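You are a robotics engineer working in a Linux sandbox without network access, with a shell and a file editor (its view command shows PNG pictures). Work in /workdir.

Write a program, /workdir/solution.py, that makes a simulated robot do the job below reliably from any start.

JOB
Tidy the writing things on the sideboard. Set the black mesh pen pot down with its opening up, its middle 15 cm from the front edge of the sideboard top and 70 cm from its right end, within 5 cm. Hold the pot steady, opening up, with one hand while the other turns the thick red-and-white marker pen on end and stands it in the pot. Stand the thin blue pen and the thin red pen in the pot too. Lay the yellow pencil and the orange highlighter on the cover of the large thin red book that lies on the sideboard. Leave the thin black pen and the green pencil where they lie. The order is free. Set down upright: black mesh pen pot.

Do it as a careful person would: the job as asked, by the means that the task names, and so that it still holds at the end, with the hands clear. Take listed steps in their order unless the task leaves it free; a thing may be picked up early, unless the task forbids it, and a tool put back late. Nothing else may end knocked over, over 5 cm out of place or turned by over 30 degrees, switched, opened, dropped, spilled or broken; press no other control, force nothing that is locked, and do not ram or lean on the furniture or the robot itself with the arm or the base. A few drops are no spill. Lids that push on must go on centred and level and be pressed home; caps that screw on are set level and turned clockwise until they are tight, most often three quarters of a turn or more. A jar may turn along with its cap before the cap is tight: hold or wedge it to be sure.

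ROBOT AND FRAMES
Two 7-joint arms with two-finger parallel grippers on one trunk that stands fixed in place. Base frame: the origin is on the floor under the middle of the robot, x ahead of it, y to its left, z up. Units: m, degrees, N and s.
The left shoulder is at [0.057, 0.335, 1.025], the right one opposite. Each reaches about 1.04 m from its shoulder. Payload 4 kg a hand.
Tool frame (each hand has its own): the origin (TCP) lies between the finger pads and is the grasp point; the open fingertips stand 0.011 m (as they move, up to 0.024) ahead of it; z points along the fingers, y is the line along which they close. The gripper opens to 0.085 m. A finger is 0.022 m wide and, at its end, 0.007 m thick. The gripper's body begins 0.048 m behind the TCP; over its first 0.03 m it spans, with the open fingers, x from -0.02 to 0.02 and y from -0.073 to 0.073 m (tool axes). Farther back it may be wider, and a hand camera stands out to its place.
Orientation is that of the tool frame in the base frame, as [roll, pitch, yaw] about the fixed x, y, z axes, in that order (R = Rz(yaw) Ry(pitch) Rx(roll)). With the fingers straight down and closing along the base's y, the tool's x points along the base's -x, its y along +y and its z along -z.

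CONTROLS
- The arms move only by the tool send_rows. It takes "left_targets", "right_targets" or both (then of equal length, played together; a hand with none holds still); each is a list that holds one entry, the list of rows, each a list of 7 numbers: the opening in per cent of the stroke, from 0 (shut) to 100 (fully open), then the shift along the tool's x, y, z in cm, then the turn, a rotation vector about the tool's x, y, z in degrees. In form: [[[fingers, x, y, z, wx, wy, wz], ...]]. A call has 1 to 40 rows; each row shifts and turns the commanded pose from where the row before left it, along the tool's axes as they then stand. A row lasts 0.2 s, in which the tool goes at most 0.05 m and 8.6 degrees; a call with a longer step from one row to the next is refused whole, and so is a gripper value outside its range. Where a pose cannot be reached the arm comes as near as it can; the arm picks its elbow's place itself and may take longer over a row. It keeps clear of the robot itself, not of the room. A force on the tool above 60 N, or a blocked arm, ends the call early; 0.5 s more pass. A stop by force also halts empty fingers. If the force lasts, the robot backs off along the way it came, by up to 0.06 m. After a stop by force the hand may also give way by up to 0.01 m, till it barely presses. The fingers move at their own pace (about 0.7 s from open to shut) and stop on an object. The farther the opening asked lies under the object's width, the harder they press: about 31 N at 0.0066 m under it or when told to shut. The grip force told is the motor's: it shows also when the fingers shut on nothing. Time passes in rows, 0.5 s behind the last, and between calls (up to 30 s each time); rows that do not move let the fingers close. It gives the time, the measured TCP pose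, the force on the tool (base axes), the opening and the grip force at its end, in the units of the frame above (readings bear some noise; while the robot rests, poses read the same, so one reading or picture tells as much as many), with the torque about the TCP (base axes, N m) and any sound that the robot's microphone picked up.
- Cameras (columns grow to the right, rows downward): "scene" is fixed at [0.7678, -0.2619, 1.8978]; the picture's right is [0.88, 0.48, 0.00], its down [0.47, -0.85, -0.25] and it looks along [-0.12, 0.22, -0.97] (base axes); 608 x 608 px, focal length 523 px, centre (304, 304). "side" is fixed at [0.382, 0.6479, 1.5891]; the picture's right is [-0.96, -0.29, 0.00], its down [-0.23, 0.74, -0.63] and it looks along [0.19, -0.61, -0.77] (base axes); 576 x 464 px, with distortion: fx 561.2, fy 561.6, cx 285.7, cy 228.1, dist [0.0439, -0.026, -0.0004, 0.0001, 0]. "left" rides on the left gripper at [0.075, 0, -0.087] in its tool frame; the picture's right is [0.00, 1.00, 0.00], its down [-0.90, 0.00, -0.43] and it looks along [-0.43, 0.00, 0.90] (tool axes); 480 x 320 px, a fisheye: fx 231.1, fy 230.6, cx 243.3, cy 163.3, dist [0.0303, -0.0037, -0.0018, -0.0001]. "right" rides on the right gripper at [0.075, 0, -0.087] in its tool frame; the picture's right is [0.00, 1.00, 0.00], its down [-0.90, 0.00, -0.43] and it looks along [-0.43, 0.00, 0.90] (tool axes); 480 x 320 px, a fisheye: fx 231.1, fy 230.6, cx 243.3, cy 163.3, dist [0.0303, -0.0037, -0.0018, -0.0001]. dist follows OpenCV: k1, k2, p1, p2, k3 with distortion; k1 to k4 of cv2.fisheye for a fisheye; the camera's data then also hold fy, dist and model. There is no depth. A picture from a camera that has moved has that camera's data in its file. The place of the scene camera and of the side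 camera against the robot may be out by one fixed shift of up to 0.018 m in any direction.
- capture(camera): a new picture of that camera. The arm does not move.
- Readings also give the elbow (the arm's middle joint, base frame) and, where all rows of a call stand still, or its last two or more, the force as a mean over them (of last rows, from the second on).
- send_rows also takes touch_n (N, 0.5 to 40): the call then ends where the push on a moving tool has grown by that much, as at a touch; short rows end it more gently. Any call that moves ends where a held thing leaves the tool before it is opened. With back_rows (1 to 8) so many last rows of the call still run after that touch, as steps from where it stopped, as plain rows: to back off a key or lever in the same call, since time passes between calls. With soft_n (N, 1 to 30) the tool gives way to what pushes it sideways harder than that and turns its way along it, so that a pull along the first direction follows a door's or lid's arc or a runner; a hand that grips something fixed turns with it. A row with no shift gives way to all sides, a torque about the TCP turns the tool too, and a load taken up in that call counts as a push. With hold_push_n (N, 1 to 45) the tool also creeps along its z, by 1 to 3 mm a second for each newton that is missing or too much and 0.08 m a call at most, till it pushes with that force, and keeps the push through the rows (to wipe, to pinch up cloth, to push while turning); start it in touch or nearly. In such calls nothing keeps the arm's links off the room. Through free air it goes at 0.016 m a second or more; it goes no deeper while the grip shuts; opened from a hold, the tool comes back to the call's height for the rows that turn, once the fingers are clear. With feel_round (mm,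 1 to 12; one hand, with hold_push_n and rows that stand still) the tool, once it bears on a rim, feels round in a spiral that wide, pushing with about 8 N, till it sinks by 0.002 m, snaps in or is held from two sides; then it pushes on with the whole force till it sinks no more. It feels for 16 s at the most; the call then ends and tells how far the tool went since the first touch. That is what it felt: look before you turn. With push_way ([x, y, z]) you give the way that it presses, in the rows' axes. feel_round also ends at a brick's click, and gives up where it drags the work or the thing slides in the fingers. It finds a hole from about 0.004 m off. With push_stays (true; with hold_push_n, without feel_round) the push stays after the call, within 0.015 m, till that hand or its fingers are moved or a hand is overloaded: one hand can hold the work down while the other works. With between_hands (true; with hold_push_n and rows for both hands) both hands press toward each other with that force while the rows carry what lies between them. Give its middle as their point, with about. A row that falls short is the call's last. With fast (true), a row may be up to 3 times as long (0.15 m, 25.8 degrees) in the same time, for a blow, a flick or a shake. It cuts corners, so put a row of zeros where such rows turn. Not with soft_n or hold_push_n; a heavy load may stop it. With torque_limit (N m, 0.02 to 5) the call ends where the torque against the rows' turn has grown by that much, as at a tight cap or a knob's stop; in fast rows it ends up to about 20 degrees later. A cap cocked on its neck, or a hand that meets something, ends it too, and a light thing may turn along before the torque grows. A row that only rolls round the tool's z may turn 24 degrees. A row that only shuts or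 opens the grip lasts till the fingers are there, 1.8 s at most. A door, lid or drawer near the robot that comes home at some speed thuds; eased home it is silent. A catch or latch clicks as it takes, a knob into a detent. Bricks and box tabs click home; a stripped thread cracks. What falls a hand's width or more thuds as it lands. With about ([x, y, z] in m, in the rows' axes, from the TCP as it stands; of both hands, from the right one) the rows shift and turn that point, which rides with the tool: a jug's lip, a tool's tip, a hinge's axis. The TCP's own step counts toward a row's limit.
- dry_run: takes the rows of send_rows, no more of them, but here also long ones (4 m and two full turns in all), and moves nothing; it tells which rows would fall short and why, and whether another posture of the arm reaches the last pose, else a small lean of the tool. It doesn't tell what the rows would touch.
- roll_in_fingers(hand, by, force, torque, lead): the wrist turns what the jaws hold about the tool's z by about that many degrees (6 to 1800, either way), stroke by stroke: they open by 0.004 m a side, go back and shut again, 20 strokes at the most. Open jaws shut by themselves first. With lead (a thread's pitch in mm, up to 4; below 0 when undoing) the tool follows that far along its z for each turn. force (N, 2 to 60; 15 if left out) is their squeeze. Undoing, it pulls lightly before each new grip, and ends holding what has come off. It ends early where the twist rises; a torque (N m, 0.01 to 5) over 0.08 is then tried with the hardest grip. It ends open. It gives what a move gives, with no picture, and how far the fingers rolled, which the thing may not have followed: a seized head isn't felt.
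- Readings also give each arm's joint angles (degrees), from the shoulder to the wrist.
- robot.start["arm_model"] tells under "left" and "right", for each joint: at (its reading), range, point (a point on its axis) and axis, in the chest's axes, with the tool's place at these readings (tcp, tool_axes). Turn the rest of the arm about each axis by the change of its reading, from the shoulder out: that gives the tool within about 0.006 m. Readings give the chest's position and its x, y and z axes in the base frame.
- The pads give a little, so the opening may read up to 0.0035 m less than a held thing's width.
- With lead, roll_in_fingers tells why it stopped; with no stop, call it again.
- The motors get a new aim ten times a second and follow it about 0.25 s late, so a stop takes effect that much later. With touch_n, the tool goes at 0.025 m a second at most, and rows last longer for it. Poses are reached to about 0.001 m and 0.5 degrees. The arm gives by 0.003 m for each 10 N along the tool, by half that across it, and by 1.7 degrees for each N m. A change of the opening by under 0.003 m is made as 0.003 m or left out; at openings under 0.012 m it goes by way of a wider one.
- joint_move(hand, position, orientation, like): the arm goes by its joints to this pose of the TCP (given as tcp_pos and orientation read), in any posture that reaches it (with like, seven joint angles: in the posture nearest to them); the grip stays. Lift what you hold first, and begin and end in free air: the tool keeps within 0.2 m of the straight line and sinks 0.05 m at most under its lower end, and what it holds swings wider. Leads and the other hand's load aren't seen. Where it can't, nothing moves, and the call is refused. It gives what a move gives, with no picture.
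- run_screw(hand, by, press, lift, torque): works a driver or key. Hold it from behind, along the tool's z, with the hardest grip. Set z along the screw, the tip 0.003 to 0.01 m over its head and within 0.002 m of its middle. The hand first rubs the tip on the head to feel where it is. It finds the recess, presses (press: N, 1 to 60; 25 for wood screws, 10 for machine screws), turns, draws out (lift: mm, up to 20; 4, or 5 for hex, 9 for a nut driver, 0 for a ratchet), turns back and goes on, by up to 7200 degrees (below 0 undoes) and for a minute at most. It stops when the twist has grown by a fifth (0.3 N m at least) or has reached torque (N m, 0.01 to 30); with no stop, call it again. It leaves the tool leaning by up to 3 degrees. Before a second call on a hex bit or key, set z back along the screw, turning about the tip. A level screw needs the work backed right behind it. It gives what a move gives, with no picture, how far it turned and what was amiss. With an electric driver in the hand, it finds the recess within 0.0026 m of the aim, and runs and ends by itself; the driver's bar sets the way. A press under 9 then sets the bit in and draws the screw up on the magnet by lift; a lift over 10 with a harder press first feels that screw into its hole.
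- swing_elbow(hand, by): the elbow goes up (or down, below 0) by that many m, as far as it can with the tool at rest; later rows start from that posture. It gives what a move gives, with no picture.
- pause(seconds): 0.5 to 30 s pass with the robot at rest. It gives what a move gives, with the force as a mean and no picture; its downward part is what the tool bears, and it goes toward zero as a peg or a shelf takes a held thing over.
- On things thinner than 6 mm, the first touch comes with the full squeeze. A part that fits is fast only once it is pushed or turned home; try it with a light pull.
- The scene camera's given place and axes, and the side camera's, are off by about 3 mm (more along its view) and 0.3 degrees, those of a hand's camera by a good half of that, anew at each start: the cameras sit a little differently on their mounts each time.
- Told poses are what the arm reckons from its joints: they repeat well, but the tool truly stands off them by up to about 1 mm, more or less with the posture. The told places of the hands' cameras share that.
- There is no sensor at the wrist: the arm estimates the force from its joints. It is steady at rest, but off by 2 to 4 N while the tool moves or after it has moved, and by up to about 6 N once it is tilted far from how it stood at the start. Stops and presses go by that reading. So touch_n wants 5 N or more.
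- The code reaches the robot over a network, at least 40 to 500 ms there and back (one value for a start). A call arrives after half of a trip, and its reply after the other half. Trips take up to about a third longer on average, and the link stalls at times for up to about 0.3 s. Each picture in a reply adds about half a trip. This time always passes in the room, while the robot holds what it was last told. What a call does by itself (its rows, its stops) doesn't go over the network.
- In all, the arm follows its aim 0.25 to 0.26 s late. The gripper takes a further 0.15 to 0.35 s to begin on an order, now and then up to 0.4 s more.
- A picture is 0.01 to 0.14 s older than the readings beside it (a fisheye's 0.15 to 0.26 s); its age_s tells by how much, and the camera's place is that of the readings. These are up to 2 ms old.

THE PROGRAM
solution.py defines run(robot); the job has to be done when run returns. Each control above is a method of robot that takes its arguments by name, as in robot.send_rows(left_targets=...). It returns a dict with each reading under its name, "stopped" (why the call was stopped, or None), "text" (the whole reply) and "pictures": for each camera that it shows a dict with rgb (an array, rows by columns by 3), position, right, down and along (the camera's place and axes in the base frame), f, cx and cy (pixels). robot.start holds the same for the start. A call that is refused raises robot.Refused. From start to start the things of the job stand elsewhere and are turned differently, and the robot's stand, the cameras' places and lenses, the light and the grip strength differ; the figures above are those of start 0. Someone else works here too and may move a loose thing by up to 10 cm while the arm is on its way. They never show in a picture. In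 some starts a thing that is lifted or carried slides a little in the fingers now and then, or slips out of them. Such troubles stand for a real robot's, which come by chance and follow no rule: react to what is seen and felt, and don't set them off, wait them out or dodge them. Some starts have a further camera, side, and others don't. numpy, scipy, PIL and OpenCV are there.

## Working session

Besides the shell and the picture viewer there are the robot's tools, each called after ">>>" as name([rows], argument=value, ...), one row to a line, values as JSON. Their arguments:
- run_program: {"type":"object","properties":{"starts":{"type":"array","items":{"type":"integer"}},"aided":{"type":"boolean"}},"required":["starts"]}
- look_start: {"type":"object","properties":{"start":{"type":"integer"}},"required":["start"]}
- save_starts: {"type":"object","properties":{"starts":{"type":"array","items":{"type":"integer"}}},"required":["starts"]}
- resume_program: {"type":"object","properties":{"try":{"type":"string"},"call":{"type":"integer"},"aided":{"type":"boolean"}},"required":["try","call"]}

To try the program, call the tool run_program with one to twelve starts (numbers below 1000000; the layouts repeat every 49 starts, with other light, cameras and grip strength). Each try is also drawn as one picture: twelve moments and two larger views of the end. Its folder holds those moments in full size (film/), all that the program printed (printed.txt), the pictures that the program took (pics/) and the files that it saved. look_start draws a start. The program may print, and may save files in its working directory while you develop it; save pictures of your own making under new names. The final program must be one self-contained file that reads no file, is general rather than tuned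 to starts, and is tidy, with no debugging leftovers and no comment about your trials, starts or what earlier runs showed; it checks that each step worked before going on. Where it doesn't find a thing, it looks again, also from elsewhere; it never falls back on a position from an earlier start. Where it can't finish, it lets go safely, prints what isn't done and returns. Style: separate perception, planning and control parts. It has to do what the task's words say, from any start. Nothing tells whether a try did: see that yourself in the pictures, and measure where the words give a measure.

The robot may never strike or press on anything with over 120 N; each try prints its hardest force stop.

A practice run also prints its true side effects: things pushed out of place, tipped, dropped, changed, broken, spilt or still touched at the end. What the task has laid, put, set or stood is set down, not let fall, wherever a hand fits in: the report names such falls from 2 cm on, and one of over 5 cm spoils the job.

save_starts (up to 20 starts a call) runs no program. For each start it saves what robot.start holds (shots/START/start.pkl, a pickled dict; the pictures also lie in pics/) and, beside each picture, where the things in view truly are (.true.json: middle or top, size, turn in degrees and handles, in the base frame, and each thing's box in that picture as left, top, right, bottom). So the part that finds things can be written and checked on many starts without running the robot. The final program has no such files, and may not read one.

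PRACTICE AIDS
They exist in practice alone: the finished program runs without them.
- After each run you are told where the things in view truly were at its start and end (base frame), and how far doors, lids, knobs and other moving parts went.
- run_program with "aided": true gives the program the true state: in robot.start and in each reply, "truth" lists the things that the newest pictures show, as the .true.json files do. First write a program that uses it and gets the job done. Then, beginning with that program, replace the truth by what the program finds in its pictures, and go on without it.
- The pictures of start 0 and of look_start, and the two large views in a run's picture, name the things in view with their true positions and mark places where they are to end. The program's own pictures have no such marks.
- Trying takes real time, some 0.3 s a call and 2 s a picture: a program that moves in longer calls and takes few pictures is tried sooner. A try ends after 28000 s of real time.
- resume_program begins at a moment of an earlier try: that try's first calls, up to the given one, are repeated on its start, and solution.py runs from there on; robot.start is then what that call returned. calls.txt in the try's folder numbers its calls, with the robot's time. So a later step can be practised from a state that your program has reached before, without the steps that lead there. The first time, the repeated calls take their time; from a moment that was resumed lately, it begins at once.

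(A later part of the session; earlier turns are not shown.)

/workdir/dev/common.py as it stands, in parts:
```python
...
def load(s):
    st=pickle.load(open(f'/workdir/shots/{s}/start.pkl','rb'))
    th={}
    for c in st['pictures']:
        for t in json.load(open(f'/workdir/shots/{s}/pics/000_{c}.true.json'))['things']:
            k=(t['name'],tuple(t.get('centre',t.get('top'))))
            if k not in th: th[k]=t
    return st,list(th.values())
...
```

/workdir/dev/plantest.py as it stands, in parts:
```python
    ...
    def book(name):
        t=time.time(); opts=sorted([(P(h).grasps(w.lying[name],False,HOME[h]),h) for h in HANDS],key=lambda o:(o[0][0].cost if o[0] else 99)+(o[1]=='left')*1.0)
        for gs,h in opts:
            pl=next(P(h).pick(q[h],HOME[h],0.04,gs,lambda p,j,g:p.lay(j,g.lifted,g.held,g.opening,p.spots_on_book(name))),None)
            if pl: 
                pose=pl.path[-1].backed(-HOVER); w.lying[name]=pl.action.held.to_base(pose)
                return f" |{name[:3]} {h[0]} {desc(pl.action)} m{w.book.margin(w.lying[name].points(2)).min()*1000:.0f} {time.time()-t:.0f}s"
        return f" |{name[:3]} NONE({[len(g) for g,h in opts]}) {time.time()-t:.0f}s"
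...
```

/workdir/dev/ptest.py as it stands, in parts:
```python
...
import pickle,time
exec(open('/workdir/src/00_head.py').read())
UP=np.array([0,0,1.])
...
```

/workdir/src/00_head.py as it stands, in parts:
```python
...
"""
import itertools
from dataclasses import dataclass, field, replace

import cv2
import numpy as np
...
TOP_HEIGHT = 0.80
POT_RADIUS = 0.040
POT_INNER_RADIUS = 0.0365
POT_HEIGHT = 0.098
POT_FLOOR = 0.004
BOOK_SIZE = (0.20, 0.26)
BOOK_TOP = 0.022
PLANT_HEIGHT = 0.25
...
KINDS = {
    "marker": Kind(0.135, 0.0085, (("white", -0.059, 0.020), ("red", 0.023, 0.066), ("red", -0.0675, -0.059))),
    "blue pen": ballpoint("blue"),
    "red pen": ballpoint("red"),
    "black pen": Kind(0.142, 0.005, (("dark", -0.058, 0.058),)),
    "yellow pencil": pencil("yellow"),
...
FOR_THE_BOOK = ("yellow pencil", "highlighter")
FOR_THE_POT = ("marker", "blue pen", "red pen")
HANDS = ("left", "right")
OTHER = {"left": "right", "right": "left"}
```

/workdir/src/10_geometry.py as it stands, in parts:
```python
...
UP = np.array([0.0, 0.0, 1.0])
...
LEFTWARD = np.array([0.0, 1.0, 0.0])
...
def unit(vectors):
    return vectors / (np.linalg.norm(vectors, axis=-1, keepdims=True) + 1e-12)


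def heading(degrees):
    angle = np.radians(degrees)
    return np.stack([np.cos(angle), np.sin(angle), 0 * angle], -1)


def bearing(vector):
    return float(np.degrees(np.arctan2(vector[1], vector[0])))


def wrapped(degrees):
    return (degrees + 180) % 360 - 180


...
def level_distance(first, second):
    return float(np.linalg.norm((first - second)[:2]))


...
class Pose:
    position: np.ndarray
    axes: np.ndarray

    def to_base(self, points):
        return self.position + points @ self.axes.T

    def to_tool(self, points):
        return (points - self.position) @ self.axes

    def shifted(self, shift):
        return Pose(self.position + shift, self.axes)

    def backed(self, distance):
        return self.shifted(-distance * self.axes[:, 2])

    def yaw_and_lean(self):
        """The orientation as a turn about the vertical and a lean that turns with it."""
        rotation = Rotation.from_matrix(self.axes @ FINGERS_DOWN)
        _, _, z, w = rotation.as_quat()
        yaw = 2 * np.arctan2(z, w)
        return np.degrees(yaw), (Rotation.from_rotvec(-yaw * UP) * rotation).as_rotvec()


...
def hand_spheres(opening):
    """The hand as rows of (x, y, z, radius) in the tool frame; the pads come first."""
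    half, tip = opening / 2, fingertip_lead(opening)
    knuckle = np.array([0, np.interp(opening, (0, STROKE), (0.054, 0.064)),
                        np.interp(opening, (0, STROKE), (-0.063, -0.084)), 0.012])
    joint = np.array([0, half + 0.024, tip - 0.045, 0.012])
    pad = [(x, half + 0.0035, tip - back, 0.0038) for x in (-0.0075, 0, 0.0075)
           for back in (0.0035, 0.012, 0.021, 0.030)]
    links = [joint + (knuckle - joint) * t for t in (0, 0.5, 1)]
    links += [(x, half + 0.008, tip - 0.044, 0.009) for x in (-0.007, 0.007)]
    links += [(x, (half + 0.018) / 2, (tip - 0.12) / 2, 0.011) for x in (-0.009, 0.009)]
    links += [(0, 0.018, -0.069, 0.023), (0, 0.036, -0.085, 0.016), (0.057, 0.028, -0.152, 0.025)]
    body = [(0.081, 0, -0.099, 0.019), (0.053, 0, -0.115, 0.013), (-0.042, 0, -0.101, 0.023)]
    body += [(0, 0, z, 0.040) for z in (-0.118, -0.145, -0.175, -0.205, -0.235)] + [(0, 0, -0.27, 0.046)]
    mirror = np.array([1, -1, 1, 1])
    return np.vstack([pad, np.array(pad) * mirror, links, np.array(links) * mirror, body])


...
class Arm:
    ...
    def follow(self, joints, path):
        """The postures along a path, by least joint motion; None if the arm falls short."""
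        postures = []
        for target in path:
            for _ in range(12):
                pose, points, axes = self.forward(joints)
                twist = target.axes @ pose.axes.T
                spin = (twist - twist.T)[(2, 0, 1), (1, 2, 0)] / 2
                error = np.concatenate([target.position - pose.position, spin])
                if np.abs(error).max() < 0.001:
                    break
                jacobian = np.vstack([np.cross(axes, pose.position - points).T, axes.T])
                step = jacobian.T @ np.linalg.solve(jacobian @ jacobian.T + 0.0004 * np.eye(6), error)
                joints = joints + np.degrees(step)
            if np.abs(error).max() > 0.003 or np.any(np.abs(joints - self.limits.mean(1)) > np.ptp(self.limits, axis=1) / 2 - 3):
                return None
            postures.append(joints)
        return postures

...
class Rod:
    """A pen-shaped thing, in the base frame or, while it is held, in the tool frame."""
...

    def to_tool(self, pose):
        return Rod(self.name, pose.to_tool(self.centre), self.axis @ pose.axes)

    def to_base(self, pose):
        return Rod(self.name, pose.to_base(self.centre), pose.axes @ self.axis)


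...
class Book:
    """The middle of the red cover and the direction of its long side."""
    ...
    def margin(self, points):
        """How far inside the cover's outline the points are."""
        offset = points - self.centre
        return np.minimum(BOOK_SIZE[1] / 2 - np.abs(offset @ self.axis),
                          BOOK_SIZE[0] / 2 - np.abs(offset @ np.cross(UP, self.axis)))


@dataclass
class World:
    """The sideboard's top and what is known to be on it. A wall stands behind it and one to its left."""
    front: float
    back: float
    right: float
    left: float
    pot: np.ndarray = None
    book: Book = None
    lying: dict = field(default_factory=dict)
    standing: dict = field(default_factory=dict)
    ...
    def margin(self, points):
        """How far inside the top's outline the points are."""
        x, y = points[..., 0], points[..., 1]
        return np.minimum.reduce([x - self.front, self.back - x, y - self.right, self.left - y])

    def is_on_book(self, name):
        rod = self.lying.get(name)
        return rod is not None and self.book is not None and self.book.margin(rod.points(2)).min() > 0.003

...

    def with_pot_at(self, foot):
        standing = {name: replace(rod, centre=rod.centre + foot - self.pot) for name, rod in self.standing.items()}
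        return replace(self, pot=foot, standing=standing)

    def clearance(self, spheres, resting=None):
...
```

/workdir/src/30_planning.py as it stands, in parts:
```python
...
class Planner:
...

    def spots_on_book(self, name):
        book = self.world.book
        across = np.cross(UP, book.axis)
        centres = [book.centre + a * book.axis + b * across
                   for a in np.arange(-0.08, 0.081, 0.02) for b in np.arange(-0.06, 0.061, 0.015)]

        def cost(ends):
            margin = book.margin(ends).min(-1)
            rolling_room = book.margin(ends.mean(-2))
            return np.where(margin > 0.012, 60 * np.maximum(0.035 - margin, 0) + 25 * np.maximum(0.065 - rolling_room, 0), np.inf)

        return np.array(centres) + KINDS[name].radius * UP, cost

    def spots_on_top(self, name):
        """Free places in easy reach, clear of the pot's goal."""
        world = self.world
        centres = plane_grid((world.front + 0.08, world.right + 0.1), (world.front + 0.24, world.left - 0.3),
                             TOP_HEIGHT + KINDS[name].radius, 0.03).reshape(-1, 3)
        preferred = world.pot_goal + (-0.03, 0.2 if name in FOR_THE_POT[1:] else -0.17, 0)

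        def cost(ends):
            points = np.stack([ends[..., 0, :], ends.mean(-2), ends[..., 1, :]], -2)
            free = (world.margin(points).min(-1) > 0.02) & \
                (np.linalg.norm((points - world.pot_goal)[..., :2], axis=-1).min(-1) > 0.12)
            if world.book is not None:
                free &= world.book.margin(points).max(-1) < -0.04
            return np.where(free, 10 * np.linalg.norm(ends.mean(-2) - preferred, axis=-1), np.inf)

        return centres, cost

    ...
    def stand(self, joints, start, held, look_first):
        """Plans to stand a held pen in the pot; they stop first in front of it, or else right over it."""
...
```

View /workdir/dev/m0.png

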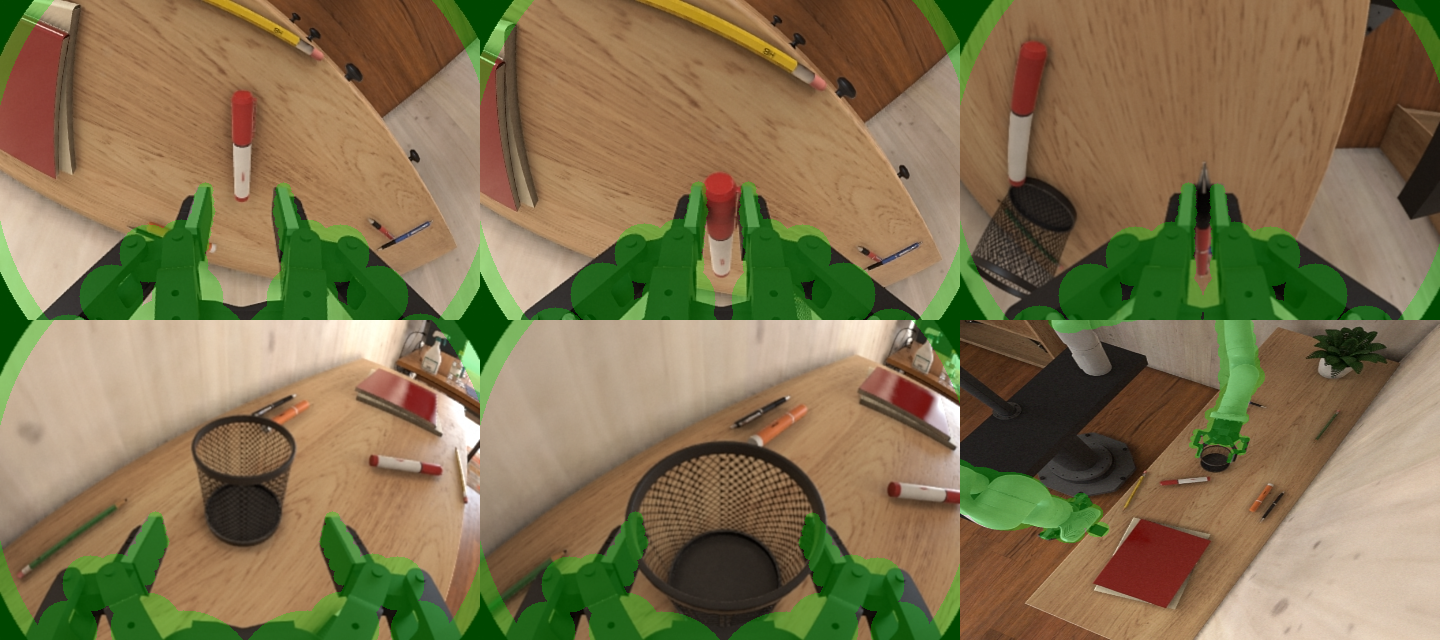

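```bash
cd /workdir; python - <<'E'
import re
p='src/10_geometry.py'; s=open(p).read()
s=s.replace('''    links = [joint + (knuckle - joint) * t for t in (0, 0.5, 1)]
''','''    links = [joint + (knuckle - joint) * t for t in (0, 0.25, 0.5, 0.75, 1)]
    links += [(0, half + 0.007, tip - back, 0.006) for back in (0.016, 0.024, 0.032)]
''')
s=s.replace('''            if np.abs(error).max() > 0.003 or np.any(np.abs(joints - self.limits.mean(1)) > np.ptp(self.limits, axis=1) / 2 - 3):
''','''            spare = np.minimum(joints - self.limits[:, 0], self.limits[:, 1] - joints)
            if np.abs(error).max() > 0.003 or spare.min() < 3:
''')
s=s.replace('''    def is_on_book(self, name):''','''    def at_rest(self, kind, places, axes):
        """Centres and axes of things that lie over these places: on the top, on the book or against its edge."""
        centres = np.column_stack([places[:, :2], np.full(len(places), TOP_HEIGHT + kind.radius)])
        if self.book is None:
            return centres, axes
        along = np.linspace(-0.5, 0.5, 21)[:, None] * kind.length
        over = self.book.margin(centres[:, None] + along * axes[:, None]) > 0
        on_book = over[:, 10]
        slope = np.where(on_book, 0, BOOK_TOP / (kind.length * (1.001 - over.mean(1))))
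        slope *= over[:, -1].astype(float) - over[:, 0]
        centres[:, 2] += np.where(on_book, BOOK_TOP, np.abs(slope) * kind.length / 2)
        return centres, unit(axes + slope[:, None] * UP)

    def is_on_book(self, name):''')
s=s.replace('''    def to_tool(self, pose):
        return Rod(''','''    def offset_from(self, other):
        """How far this thing's ends are from those of another, whichever way round that lies."""
        ends, others = self.points(2), other.points(2)
        return min(np.linalg.norm(ends - others[::way], axis=1).max() for way in (1, -1))

    def to_tool(self, pose):
        return Rod(''')
s=s.replace('''class World:
    """The sideboard's top''','''class World:
    """The sideboard's top''')
open(p,'w').write(s)
E
cat > src/20_perception.py <<'E'
# ======================================================================================
# Perception
# ======================================================================================

# Colours relative to the sideboard's wood, as log ratios: (brightness, red / green, green / blue).
COLOURS = {
    "red": (-0.55, 0.70, -0.21),
    "blue": (-0.40, -0.45, -0.70),
    "yellow": (-0.12, -0.04, 0.62),
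    "orange": (-0.21, 0.33, 0.22),
    "white": (0.28, -0.18, -0.26),
    "dark": (-1.10, -0.12, -0.20),
    "green": (-0.55, -0.50, 0.17),
}
COLOUR_WEIGHTS = np.array([0.5, 1.0, 1.0], np.float32)
UNSEEN_SCORE = 0.25
ROD_FOUND, ROD_GONE = 0.28, 0.12
POT_FOUND = 0.36
CLOSE_RANGE = 0.33


class View:
    """A picture with its camera model, the part that the robot hides, and maps of the colours sought."""

    def __init__(self, picture, shift=(0.0, 0.0, 0.0)):
        self.rgb = np.asarray(picture["rgb"])
        self.position = np.asarray(picture["position"], float) + shift
        self.axes = np.array([picture["right"], picture["down"], picture["along"]], float)
        self.focal = np.array([picture["f"], picture.get("fy", picture["f"])], float)
        self.centre = np.array([picture["cx"], picture["cy"]], float) - 0.5
        self.fisheye = picture.get("model") == "fisheye"
        self.dist = picture.get("dist")
        self.log_rgb = np.log(self.rgb.astype(np.float32) + 12)
        self.clear = np.ones(self.rgb.shape[:2], np.float32)
        if self.fisheye:
            rows, cols = np.indices(self.clear.shape)
            off_axis = np.hypot(cols - self.centre[0], rows - self.centre[1]) / self.focal[0]
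            self.clear[off_axis > 1.08] = 0
        self.wood = self.tone = None
        self._maps = {}

    def project(self, points):
        local = (np.asarray(points) - self.position) @ self.axes.T
        xy, depth = local[..., :2], local[..., 2:]
        if self.fisheye:
            radius = np.linalg.norm(xy, axis=-1, keepdims=True) + 1e-9
            angle = np.arctan2(radius, depth)
            xy = xy / radius * angle * np.polyval([*self.dist[::-1], 1.0], np.minimum(angle, 1.3) ** 2)
        else:
            xy = xy / np.maximum(depth, 1e-3)
            if self.dist is not None:
                k1, k2, p1, p2, k3 = self.dist
                r2 = np.minimum((xy ** 2).sum(-1, keepdims=True), 1.5)
                tangential = np.array([p2, p1])
                xy = xy * (np.polyval([k3, k2, k1, 1.0], r2) + 2 * (xy @ tangential)[..., None]) + r2 * tangential
        return (xy * self.focal + self.centre).astype(np.float32)

    @staticmethod
    def read(layer, pixels):
        """The layer's values at the pixels; zero outside the picture."""
        flat = pixels.reshape(-1, 2)
        padded = np.pad(flat, ((0, -len(flat) % 1024), (0, 0))).reshape(-1, 1024, 2)
        values = cv2.remap(layer, padded, None, cv2.INTER_LINEAR)
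        return values.reshape(-1, *layer.shape[2:])[:len(flat)].reshape(pixels.shape[:-1] + layer.shape[2:])

    def sample(self, layer, points):
        """The layer's values where the points appear, and which of them are in sight."""
        pixels = self.project(points)
        return self.read(layer, pixels), self.read(self.clear, pixels) > 0.99

    def share_seen(self, points):
        return float(self.read(self.clear, self.project(points)).mean())

    def is_close(self, point):
        return np.linalg.norm(point - self.position) < CLOSE_RANGE

    def hiding(self, spheres):
        """This view with what lies behind the spheres marked as unseen."""
        view = copy.copy(self)
        view.clear = self.clear.copy()
        rays = spheres[:, :3] - self.position
        distances = np.linalg.norm(rays, axis=1)
        cosines = rays @ self.axes[2] / distances
        ahead = (cosines > 0.3) & (distances > 1.3 * spheres[:, 3])
        sizes = 1.05 * self.focal[0] * spheres[ahead, 3] / distances[ahead] / np.sqrt(cosines[ahead])
        for (u, v), size in zip(self.project(spheres[ahead, :3]), sizes):
            cv2.circle(view.clear, (int(u), int(v)), int(size) + 1, 0, -1)
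        return view

    def balance(self, wood_points, fallback=None):
        """Take the colour of the wood from these points, so that light and colour cast drop out."""
        samples, seen = self.sample(self.log_rgb, wood_points)
        samples = samples[seen]
        woody = (np.abs(samples[:, 0] - samples[:, 1] - 0.25) < 0.25) & (samples[:, 1] - samples[:, 2] > 0.12)
        samples = samples[woody & (samples[:, 1] > 4.0)]
        if len(samples) >= 30:
            self.wood = np.median(samples, axis=0)
        else:
            self.wood = np.median(self.log_rgb, axis=(0, 1)) if fallback is None else fallback
        ratio = self.log_rgb - self.wood
        self.tone = np.dstack([ratio.mean(2), ratio[..., 0] - ratio[..., 1], ratio[..., 1] - ratio[..., 2]])
        self._maps = {}

    def colour_map(self, name):
        """From 0 to 1, how much each pixel has that colour; mixtures with wood count in part."""
        if name not in self._maps:
            target = np.array(COLOURS[name], np.float32) * COLOUR_WEIGHTS
            size = float(np.linalg.norm(target))
            tone = self.tone * COLOUR_WEIGHTS
            along = tone @ (target / size)
            across = np.maximum((tone ** 2).sum(2) - along ** 2, 0)
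            spread = 0.07 + 0.33 * np.maximum(along, 0)
            self._maps[name] = np.clip((along / size - 0.15) / 0.7, 0, 1) * np.exp(-(across / spread ** 2) ** 2)
        return self._maps[name]


def plane_grid(low, high, z, step):
    xs, ys = np.meshgrid(np.arange(low[0], high[0], step), np.arange(low[1], high[1], step), indexing="ij")
    return np.dstack([xs, ys, np.full_like(xs, z)])


def search_grid(world, z, step, around=None, reach=0.2):
    """A grid over the whole top, or over its part around a place."""
    low, high = np.array([world.front - 0.02, world.right]), np.array([world.back, world.left])
    if around is not None:
        middle = np.clip(around[:2], low, high)
        low, high = np.maximum(low, middle - reach), np.minimum(high, middle + reach)
    return plane_grid(low, high, z, step)


def disc(size):
    return cv2.getStructuringElement(cv2.MORPH_ELLIPSE, (size, size))


def peaks(layer, spacing, threshold, most):
    """Indices of the strongest places of a layer, one at most in each block of spacing x spacing cells."""
    rows, cols = (n // spacing for n in layer.shape)
    blocks = layer[:rows * spacing, :cols * spacing].reshape(rows, spacing, cols, spacing).swapaxes(1, 2)
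    blocks = blocks.reshape(rows * cols, spacing * spacing)
    order = np.argsort(-blocks.max(1))[:most]
    order = order[blocks[order].max(1) > threshold]
    inner = blocks[order].argmax(1)
    return order // cols * spacing + inner // spacing, order % cols * spacing + inner % spacing


def climb(score, trials, keep, steps, rounds=12):
    """Pattern search from the best few of the trials; gives the best parameters and their score."""
    trials = np.asarray(trials, float)
    best = trials[np.argsort(-score(trials))[:keep]]
    count, size = best.shape
    moves = np.array(sorted(itertools.product((0, -1, 1), repeat=size), key=np.count_nonzero)) * steps
    scale = np.ones(count)
    for _ in range(rounds):
        trials = best[:, None] + moves * scale[:, None, None]
        scores = score(trials.reshape(-1, size)).reshape(count, -1)
        choice = scores.argmax(1)
        best = trials[np.arange(count), choice]
        scale[choice == 0] *= 0.5
    winner = scores.max(1).argmax()
    return best[winner], float(scores[winner].max())


def with_turns(places, turns):
    return np.column_stack([np.repeat(places[:, :2], len(turns), 0), np.tile(turns, len(places))])


def rod_score(view, kind, centres, axes, flanks=1.0):
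    """How well a thing of this kind, at each of the poses given, explains the picture (1 at best)."""
    sideways = unit(np.cross(axes, centres - view.position))[:, None, None]
    offsets = np.array([-0.55, 0, 0.55, -1, 1]) * kind.radius + [0, 0, 0, -0.0045, 0.0045]
    total, weights = 0.0, 0.0
    for colour, start, end in kind.bands:
        count = max(2, int((end - start) / 0.005))
        along = start + (np.arange(count) + 0.5) / count * (end - start)
        points = centres[:, None, None] + along[:, None, None] * axes[:, None, None] + offsets[:, None] * sideways
        value, seen = view.sample(view.colour_map(colour), points)
        contrast = value[..., :3].mean(-1) - flanks * (value * seen)[..., 3:].mean(-1)
        band = np.where(seen[..., 1], contrast, UNSEEN_SCORE).mean(-1)
        total = total + (end - start) * np.log(np.maximum(band, 0) + 0.1)
        weights += end - start
    return np.exp(total / weights) - 0.1


def find_lying(view, world, name, around=None):
    """The best match for a thing that lies on the top or the book, and its score."""
    kind = KINDS[name]
    colour, start, end = kind.bands[0]
    grid = search_grid(world, TOP_HEIGHT + kind.radius, 0.002, around)
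    if world.book is not None:
        grid[..., 2] += BOOK_TOP * (world.book.margin(grid) > 0)
    layer, seen = view.sample(view.colour_map(colour), grid)
    layer = cv2.morphologyEx(cv2.GaussianBlur(layer * seen, (0, 0), 1.2), cv2.MORPH_TOPHAT, disc(15))
    seeds = grid[peaks(layer, 5, 0.15, 120 if around is None else 60)]
    if not len(seeds):
        return None, 0.0

    def poses(p):
        axes = heading(p[:, 2])
        return world.at_rest(kind, p[:, :2] - (start + end) / 2 * axes[:, :2], axes)

    best, quality = climb(lambda p: rod_score(view, kind, *poses(p)), with_turns(seeds, np.arange(0, 360, 5.0)),
                          10, (0.003, 0.003, 2.5))
    centres, axes = poses(best[None])
    return Rod(name, centres[0], axes[0]), quality


def find_standing(views, pot, name):
    """The best match for a pen that stands on the pot's floor and leans on its rim, and its score."""
    kind = KINDS[name]
    free = POT_INNER_RADIUS - kind.radius
    floor = plane_grid((-free, -free), (free, free), 0, 0.006).reshape(-1, 3)
    trials = with_turns(floor[np.linalg.norm(floor, axis=1) < free], np.arange(0, 360, 10.0))

    def poses(p, way):
        inward = np.minimum(1, free / (np.linalg.norm(p[:, :2], axis=1, keepdims=True) + 1e-9))
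        feet = pot + np.column_stack([p[:, :2] * inward, np.full(len(p), POT_FLOOR)])
        rising = unit(pot + free * heading(p[:, 2]) + POT_HEIGHT * UP - feet)
        return feet + kind.length / 2 * rising, way * rising

    matches = []
    for way in (1, -1):
        best, quality = climb(lambda p: np.mean([rod_score(v, kind, *poses(p, way), 0.5) for v in views], axis=0),
                              trials, 5, (0.003, 0.003, 5.0), 8)
        centres, axes = poses(best[None], way)
        matches.append((Rod(name, centres[0], axes[0]), quality))
    return max(matches, key=lambda match: match[1])


def find_held(view, tool, held):
    """Where a held pen now sits in the fingers, seen by that hand's camera, and how well that matches."""
    kind = held.kind
    eye = tool.to_tool(view.position)
    angles = np.radians(np.arange(-66, 15, 0.4))
    rays = np.column_stack([np.sin(angles), 0 * angles, np.cos(angles)])
    lanes = tool.to_base(eye * (1, 0, 1) + 0.13 * rays + np.array([-0.4, 0, 0.4])[:, None, None] * kind.radius * LEFTWARD)
    evidence = [view.read(view.colour_map(colour), view.project(lanes)).mean(0) - 0.4 for colour, _, _ in kind.bands]
    across = np.cross(LEFTWARD, held.axis)
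    grip = held.centre - (held.centre @ held.axis) * held.axis

    def poses(p):
        twist = np.radians(p[:, 2:])
        axes = np.cos(twist) * held.axis + np.sin(twist) * across
        return grip + p[:, 1:2] * across + (held.centre @ held.axis + p[:, :1]) * axes, axes

    def match(p):
        centres, axes = poses(p)
        normals = np.cross(LEFTWARD, axes)
        height = ((eye - centres) * normals).sum(1, keepdims=True)
        distance = -(height - np.sign(height) * kind.radius) / (normals @ rays.T + 1e-9)
        along = ((eye - centres) * axes).sum(1, keepdims=True) + distance * (axes @ rays.T)
        covered = [(along > start) & (along < end) & (distance > 0) for _, start, end in kind.bands]
        return sum(inside @ value for inside, value in zip(covered, evidence)), sum(covered).sum(1)

    def score(p):
        return match(p)[0] - np.abs(p / (0.004, 0.0015, 3.0)).sum(1)

    trials = list(itertools.product(np.arange(-0.03, 0.031, 0.003), (-0.004, 0, 0.004), np.arange(-45, 46, 3.0)))
    best, _ = climb(score, trials, 6, (0.0015, 0.001, 1.5), 6)
    (centres, axes), (total, count) = poses(best[None]), match(best[None])
    return Rod(held.name, centres[0], axes[0]), float(total[0] / max(count[0], 20) + 0.4)


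def pot_score(view, feet):
    """How well an upright pot with the middle of its foot at each of these places explains the picture."""
    radial = heading(np.arange(0, 360, 7.5))
    darkness = np.clip(-view.tone[..., 0] - 0.25, 0, 0.9) / 0.9 * (view.tone[..., 1] < 0.3)

    def dark(points):
        value, seen = view.sample(darkness, points)
        return np.where(seen, value, UNSEEN_SCORE)

    rim = feet[:, None] + (POT_RADIUS - 0.001) * radial + (POT_HEIGHT - 0.003) * UP
    aside = 0.0055 * unit(np.cross(np.cross(UP, radial), rim - view.position))
    rim_contrast = (dark(rim) - (dark(rim + aside) + dark(rim - aside)) / 2).mean(1)
    floor = feet[:, None] + POT_FLOOR * UP
    inside = np.mean([dark(floor + r * radial).mean(1) for r in (0.015, 0.028, 0.036)], axis=0)
    outside = dark(floor + (POT_RADIUS + 0.008) * radial).mean(1)
    return rim_contrast + 0.5 * (inside - outside)


def find_pot(view, world):
    """The middle of the upright pot's foot, and the score of that match."""
    grid = search_grid(world, TOP_HEIGHT, 0.004, world.pot)
    layer, seen = view.sample(view.colour_map("dark"), grid)
    seeds = grid[peaks(cv2.blur(layer * seen, (13, 13)), 3, 0.3, 40)]
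    if world.pot is not None:
        seeds = np.vstack([seeds, world.pot])
    if not len(seeds):
        return None, 0.0
    around = plane_grid((-0.008, -0.008), (0.009, 0.009), 0, 0.004).reshape(-1, 3)
    best, quality = climb(lambda p: pot_score(view, np.column_stack([p, np.full(len(p), TOP_HEIGHT)])),
                          (seeds[:, None] + around).reshape(-1, 3)[:, :2], 5, (0.002, 0.002), 8)
    return np.array([*best, TOP_HEIGHT]), quality


def find_book(view, world):
    """The red cover. Where its edges are out of sight, it is taken to lie as near to its last place as fits."""
    step, last = 0.004, world.book
    grid = search_grid(world, TOP_HEIGHT + BOOK_TOP, step, None if last is None else last.centre, 0.3)
    tone, seen = view.sample(view.tone, grid)
    red = cv2.morphologyEx(((tone[..., 1] > 0.2) & (tone[..., 2] < -0.05)).astype(np.uint8), cv2.MORPH_OPEN, disc(3))
    evidence = np.where(red > 0, 1.0, -0.7 * (tone[..., 2] > -0.14)).astype(np.float32) * seen
    cover = plane_grid(-np.array(BOOK_SIZE) / 2 + step / 2, np.array(BOOK_SIZE) / 2, 0, step).reshape(-1, 3)

    def match(p):
        axes = heading(p[:, 2])[:, None, :2]
        points = p[:, None, :2] + cover[:, 1:2] * axes + cover[:, :1] * axes[..., ::-1] * (1, -1)
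        return view.read(evidence, ((points - grid[0, 0, :2]) / step)[..., ::-1].astype(np.float32)).mean(1)

    trials = with_turns(grid[peaks(cv2.blur(evidence, (45, 45)), 6, 0.1, 8)], np.arange(0, 180, 15.0))
    if last is None:
        if not len(trials):
            return None
        best, quality = climb(match, trials, 3, (0.008, 0.008, 4.0), 16)
        return Book(np.array([*best[:2], TOP_HEIGHT + BOOK_TOP]), heading(best[2])) if quality > 0.6 else None
    known = np.array([*last.centre[:2], bearing(last.axis)])

    def score(p):
        return match(p) - 0.4 * np.linalg.norm(p[:, :2] - known[:2], axis=1) - 0.0004 * np.abs(wrapped(2 * (p[:, 2] - known[2])))

    best, _ = climb(score, np.vstack([known, trials]), 3, (0.008, 0.008, 4.0), 16)
    if match(best[None])[0] < max(0.15, match(known[None])[0] + 0.015):
        return last
    return Book(np.array([*best[:2], TOP_HEIGHT + BOOK_TOP]), heading(best[2]))


def find_plant(view, world):
    """Places over which leaves stand."""
    grid = search_grid(world, TOP_HEIGHT + 0.6 * PLANT_HEIGHT, 0.004)
    tone, seen = view.sample(view.tone, grid)
    leaves = ((tone[..., 1] < -0.35) & (tone[..., 2] > -0.15) & (tone[..., 0] < -0.4) & seen).astype(np.uint8)
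    leaves = cv2.morphologyEx(leaves, cv2.MORPH_OPEN, disc(5))
    return grid[::5, ::5][leaves[::5, ::5] > 0][:, :2]


def find_edge(view, inside, outward, span, reach):
    """Where the wood ends on the way outward from a point on it, or None."""
    step = 0.002
    distances = np.arange(0, reach, step)
    lanes = np.linspace(-span, span, 121)[:, None, None] * np.cross(UP, outward)
    tone, seen = view.sample(view.tone, inside + lanes + distances[:, None] * outward)
    tone = cv2.GaussianBlur(tone, (5, 1), 1.0)
    enough = seen.sum(0) >= 15
    if not enough.any():
        return None
    profile = np.full((len(distances), 3), np.nan)
    profile[enough] = np.nanmedian(np.where(seen[..., None], tone, np.nan)[:, enough], axis=0)
    change = np.nan_to_num(np.linalg.norm((profile[4:] - profile[:-4]) * (0.7, 1.5, 1.0), axis=1))
    before = np.nan_to_num(np.linalg.norm(profile[:-4] * (0.3, 1.5, 1.0), axis=1), nan=1.0)
    strong = np.flatnonzero((change > 0.16) & (before < 0.2))
    if not len(strong):
        return None
    first = strong[0] + change[strong[0]:strong[0] + 8].argmax()
    return inside + (first + 2) * step * outward


def camera_shift(position, seen, true):
    """The shift of a camera that moves the places where it saw things to their true places."""
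    seen, true = np.array(seen), np.array(true)

    def misfit(shift):
        stretch = 1 + shift[2] / (position[2] - seen[:, 2:])
        moved = position[:2] + shift[:2] + (seen[:, :2] - position[:2]) * stretch
        return np.append((moved - true[:, :2]).ravel(), 0.1 * shift)

    return least_squares(misfit, np.zeros(3), loss="soft_l1", f_scale=0.003).x


def update_pot(world, view):
    """Bring the pot's place up to date, and tell whether the view shows it."""
    foot, quality = find_pot(view, world)
    if quality >= POT_FOUND:
        if world.pot is None:
            world.pot = foot
        elif view.is_close(foot) or level_distance(foot, world.pot) > 0.008:
            world.move_pot(foot)
        return True
    return False


def update_lying(world, view, name):
    """Bring a lying thing's place up to date, and tell whether the view shows it."""
    last = world.lying.get(name)
    rod, quality = find_lying(view, world, name, None if last is None else last.centre)
    if quality >= ROD_FOUND and view.share_seen(rod.points(15)) > 0.55 and not world.is_taken(rod):
        whole = view.share_seen(rod.points(15)) > 0.85
        if last is None or view.is_close(rod.centre) and whole or rod.offset_from(last) > (0.01 if whole else 0.025):
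            world.lying[name] = rod
        return True
    if last is not None and view.share_seen(last.points(15)) > 0.85 and view.is_close(last.centre) and \
            rod_score(view, last.kind, last.centre[None], last.axis[None])[0] < ROD_GONE:
        del world.lying[name]
    return False
E
python - <<'E'
p='/workdir/src/10_geometry.py'; s=open(p).read()
s=s.replace('''    def with_pot_at(self, foot):
        standing = {name: replace(rod, centre=rod.centre + foot - self.pot) for name, rod in self.standing.items()}
        return replace(self, pot=foot, standing=standing)
''','''    def move_pot(self, foot):
        self.standing = {name: replace(rod, centre=rod.centre + foot - self.pot) for name, rod in self.standing.items()}
        self.pot = foot

    def with_pot_at(self, foot):
        world = replace(self)
        world.move_pot(foot)
        return world

    def is_taken(self, rod):
        """Whether another thing is known to lie where this one seems to."""
        others = (other for other in self.lying.values() if other.name != rod.name)
        return any(np.mean(other.distance(rod.points(15)) < 0) > 0.3 for other in others)

    def tall_spheres(self):
        """The pot, what stands in it and the plant, which hide the top from a camera."""
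        spheres = [(*place, TOP_HEIGHT + share * PLANT_HEIGHT, 0.035) for place in self.plant for share in (0.3, 0.6)]
        if self.pot is not None:
            spheres += [(*(self.pot + z * UP), POT_RADIUS) for z in (0.015, 0.05, 0.085)]
        return np.vstack([np.reshape(spheres, (-1, 4))] + [rod.spheres() for rod in self.standing.values()])
''')
open(p,'w').write(s)
p='/workdir/src/00_head.py'; s=open(p).read()
s=s.replace('import itertools\n','import copy\nimport itertools\n').replace('from dataclasses import dataclass, field, replace\n','from dataclasses import dataclass, field, replace\nfrom functools import partial\n')
s=s.replace('''FOR_THE_POT = ("marker", "blue pen", "red pen")
''','''THIN_PENS = ("blue pen", "red pen")
FOR_THE_POT = ("marker", *THIN_PENS)
''')
open(p,'w').write(s)
p='/workdir/src/30_planning.py'; s=open(p).read()
s=s.replace('name in FOR_THE_POT[1:]','name in THIN_PENS')
s=s.replace('''            margin = book.margin(ends).min(-1)
            rolling_room = book.margin(ends.mean(-2))
            return np.where(margin > 0.012, 60 * np.maximum(0.035 - margin, 0) + 25 * np.maximum(0.065 - rolling_room, 0), np.inf)
''','''            margin, rolling_room = book.margin(ends).min(-1), book.margin(ends.mean(-2))
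            tightness = 60 * np.maximum(0.035 - margin, 0) + 25 * np.maximum(0.065 - rolling_room, 0)
            return np.where(margin > least_margin, tightness, np.inf)
''').replace('def spots_on_book(self, name):','def spots_on_book(self, name, least_margin=0.012):')
open(p,'w').write(s)
E
```

```text
(no output)
```

```bash
cd /workdir; cat > /tmp/a.py <<'E'
import sys; sys.path.insert(0,'/workdir/dev')
from common import *
R=[]
for s in range(60):
    st,th=load(s); top=np.array([t for t in th if t['name']=='sideboard top'][0]['top']); p=st['pictures']['scene']
    P=np.array(p['position']); a=np.array(p['along']); h=P+a*(0.8-P[2])/a[2]
    R.append([*(h-top)[:2],*(P-top),p['f'],*p['rgb'].shape[:2],*st['left_tcp_pos'],*st['right_tcp_pos']])
R=np.array(R); np.set_printoptions(precision=3,suppress=True,linewidth=200); print(R.min(0));print(R.max(0)); print(st.keys()); print(st['text'][:1500])
E
python /tmp/a.py; cat runs/006_start0/calls.txt | head -12
```

```text
[ -0.297  -0.182  -0.298  -0.561   1.065 426.7   608.    608.      0.277   0.148   1.111   0.342  -0.174   1.089]
[ -0.016   0.089   0.087   0.395   1.479 835.2   608.    608.      0.486   0.602   1.214   0.455  -0.049   1.202]
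dict_keys(['stopped', 'text', 'time', 'left_tcp_pos', 'left_orientation', 'left_wrist_force', 'left_moment', 'left_width', 'left_grasp_force', 'left_joint angles', 'left_elbow', 'right_tcp_pos', 'right_orientation', 'right_wrist_force', 'right_moment', 'right_width', 'right_grasp_force', 'right_joint angles', 'right_elbow', 'chest position', 'chest axes', 'pictures', 'arm_model'])
time: 0.0
left_tcp_pos: [0.3975, 0.2317, 1.1199]
left_orientation: [180.0, 0.0, -180.0]
left_wrist_force: [0.0, 0.0, 0.0]
left_moment: [0.0, 0.0, 0.0]
left_width: 0.0851
left_grasp_force: 0.0
left_joint angles: [-43.1, 23.9, -87.7, 86.0, 24.0, 92.7, 136.8]
left_elbow: [0.1729, 0.451, 1.412]
right_tcp_pos: [0.3664, -0.0869, 1.1754]
right_orientation: [-180.0, 0.0, -180.0]
right_wrist_force: [0.0, 0.0, 0.0]
right_moment: [0.0, 0.0, 0.0]
right_width: 0.0851
right_grasp_force: 0.0
right_joint angles: [36.9, 11.1, -1.8, 70.3, 0.4, 98.6, 141.4]
right_elbow: [0.128, -0.286, 1.438]
chest position: [-0.0002, 0.0001, 1.0248]
chest axes: [[1.0, -0.0002, 0.0], [0.0002, 1.0, 0.0], [0.0, 0.0, 1.0]]
1 9.0 s joint_move
2 17.8 s joint_move
3 18.9 s send_rows
4 25.2 s send_rows
5 25.6 s capture
6 29.3 s send_rows
7 29.7 s capture
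8 31.8 s send_rows
9 32.2 s capture
10 38.7 s send_rows
11 43.4 s send_rows
12 43.8 s capture
```

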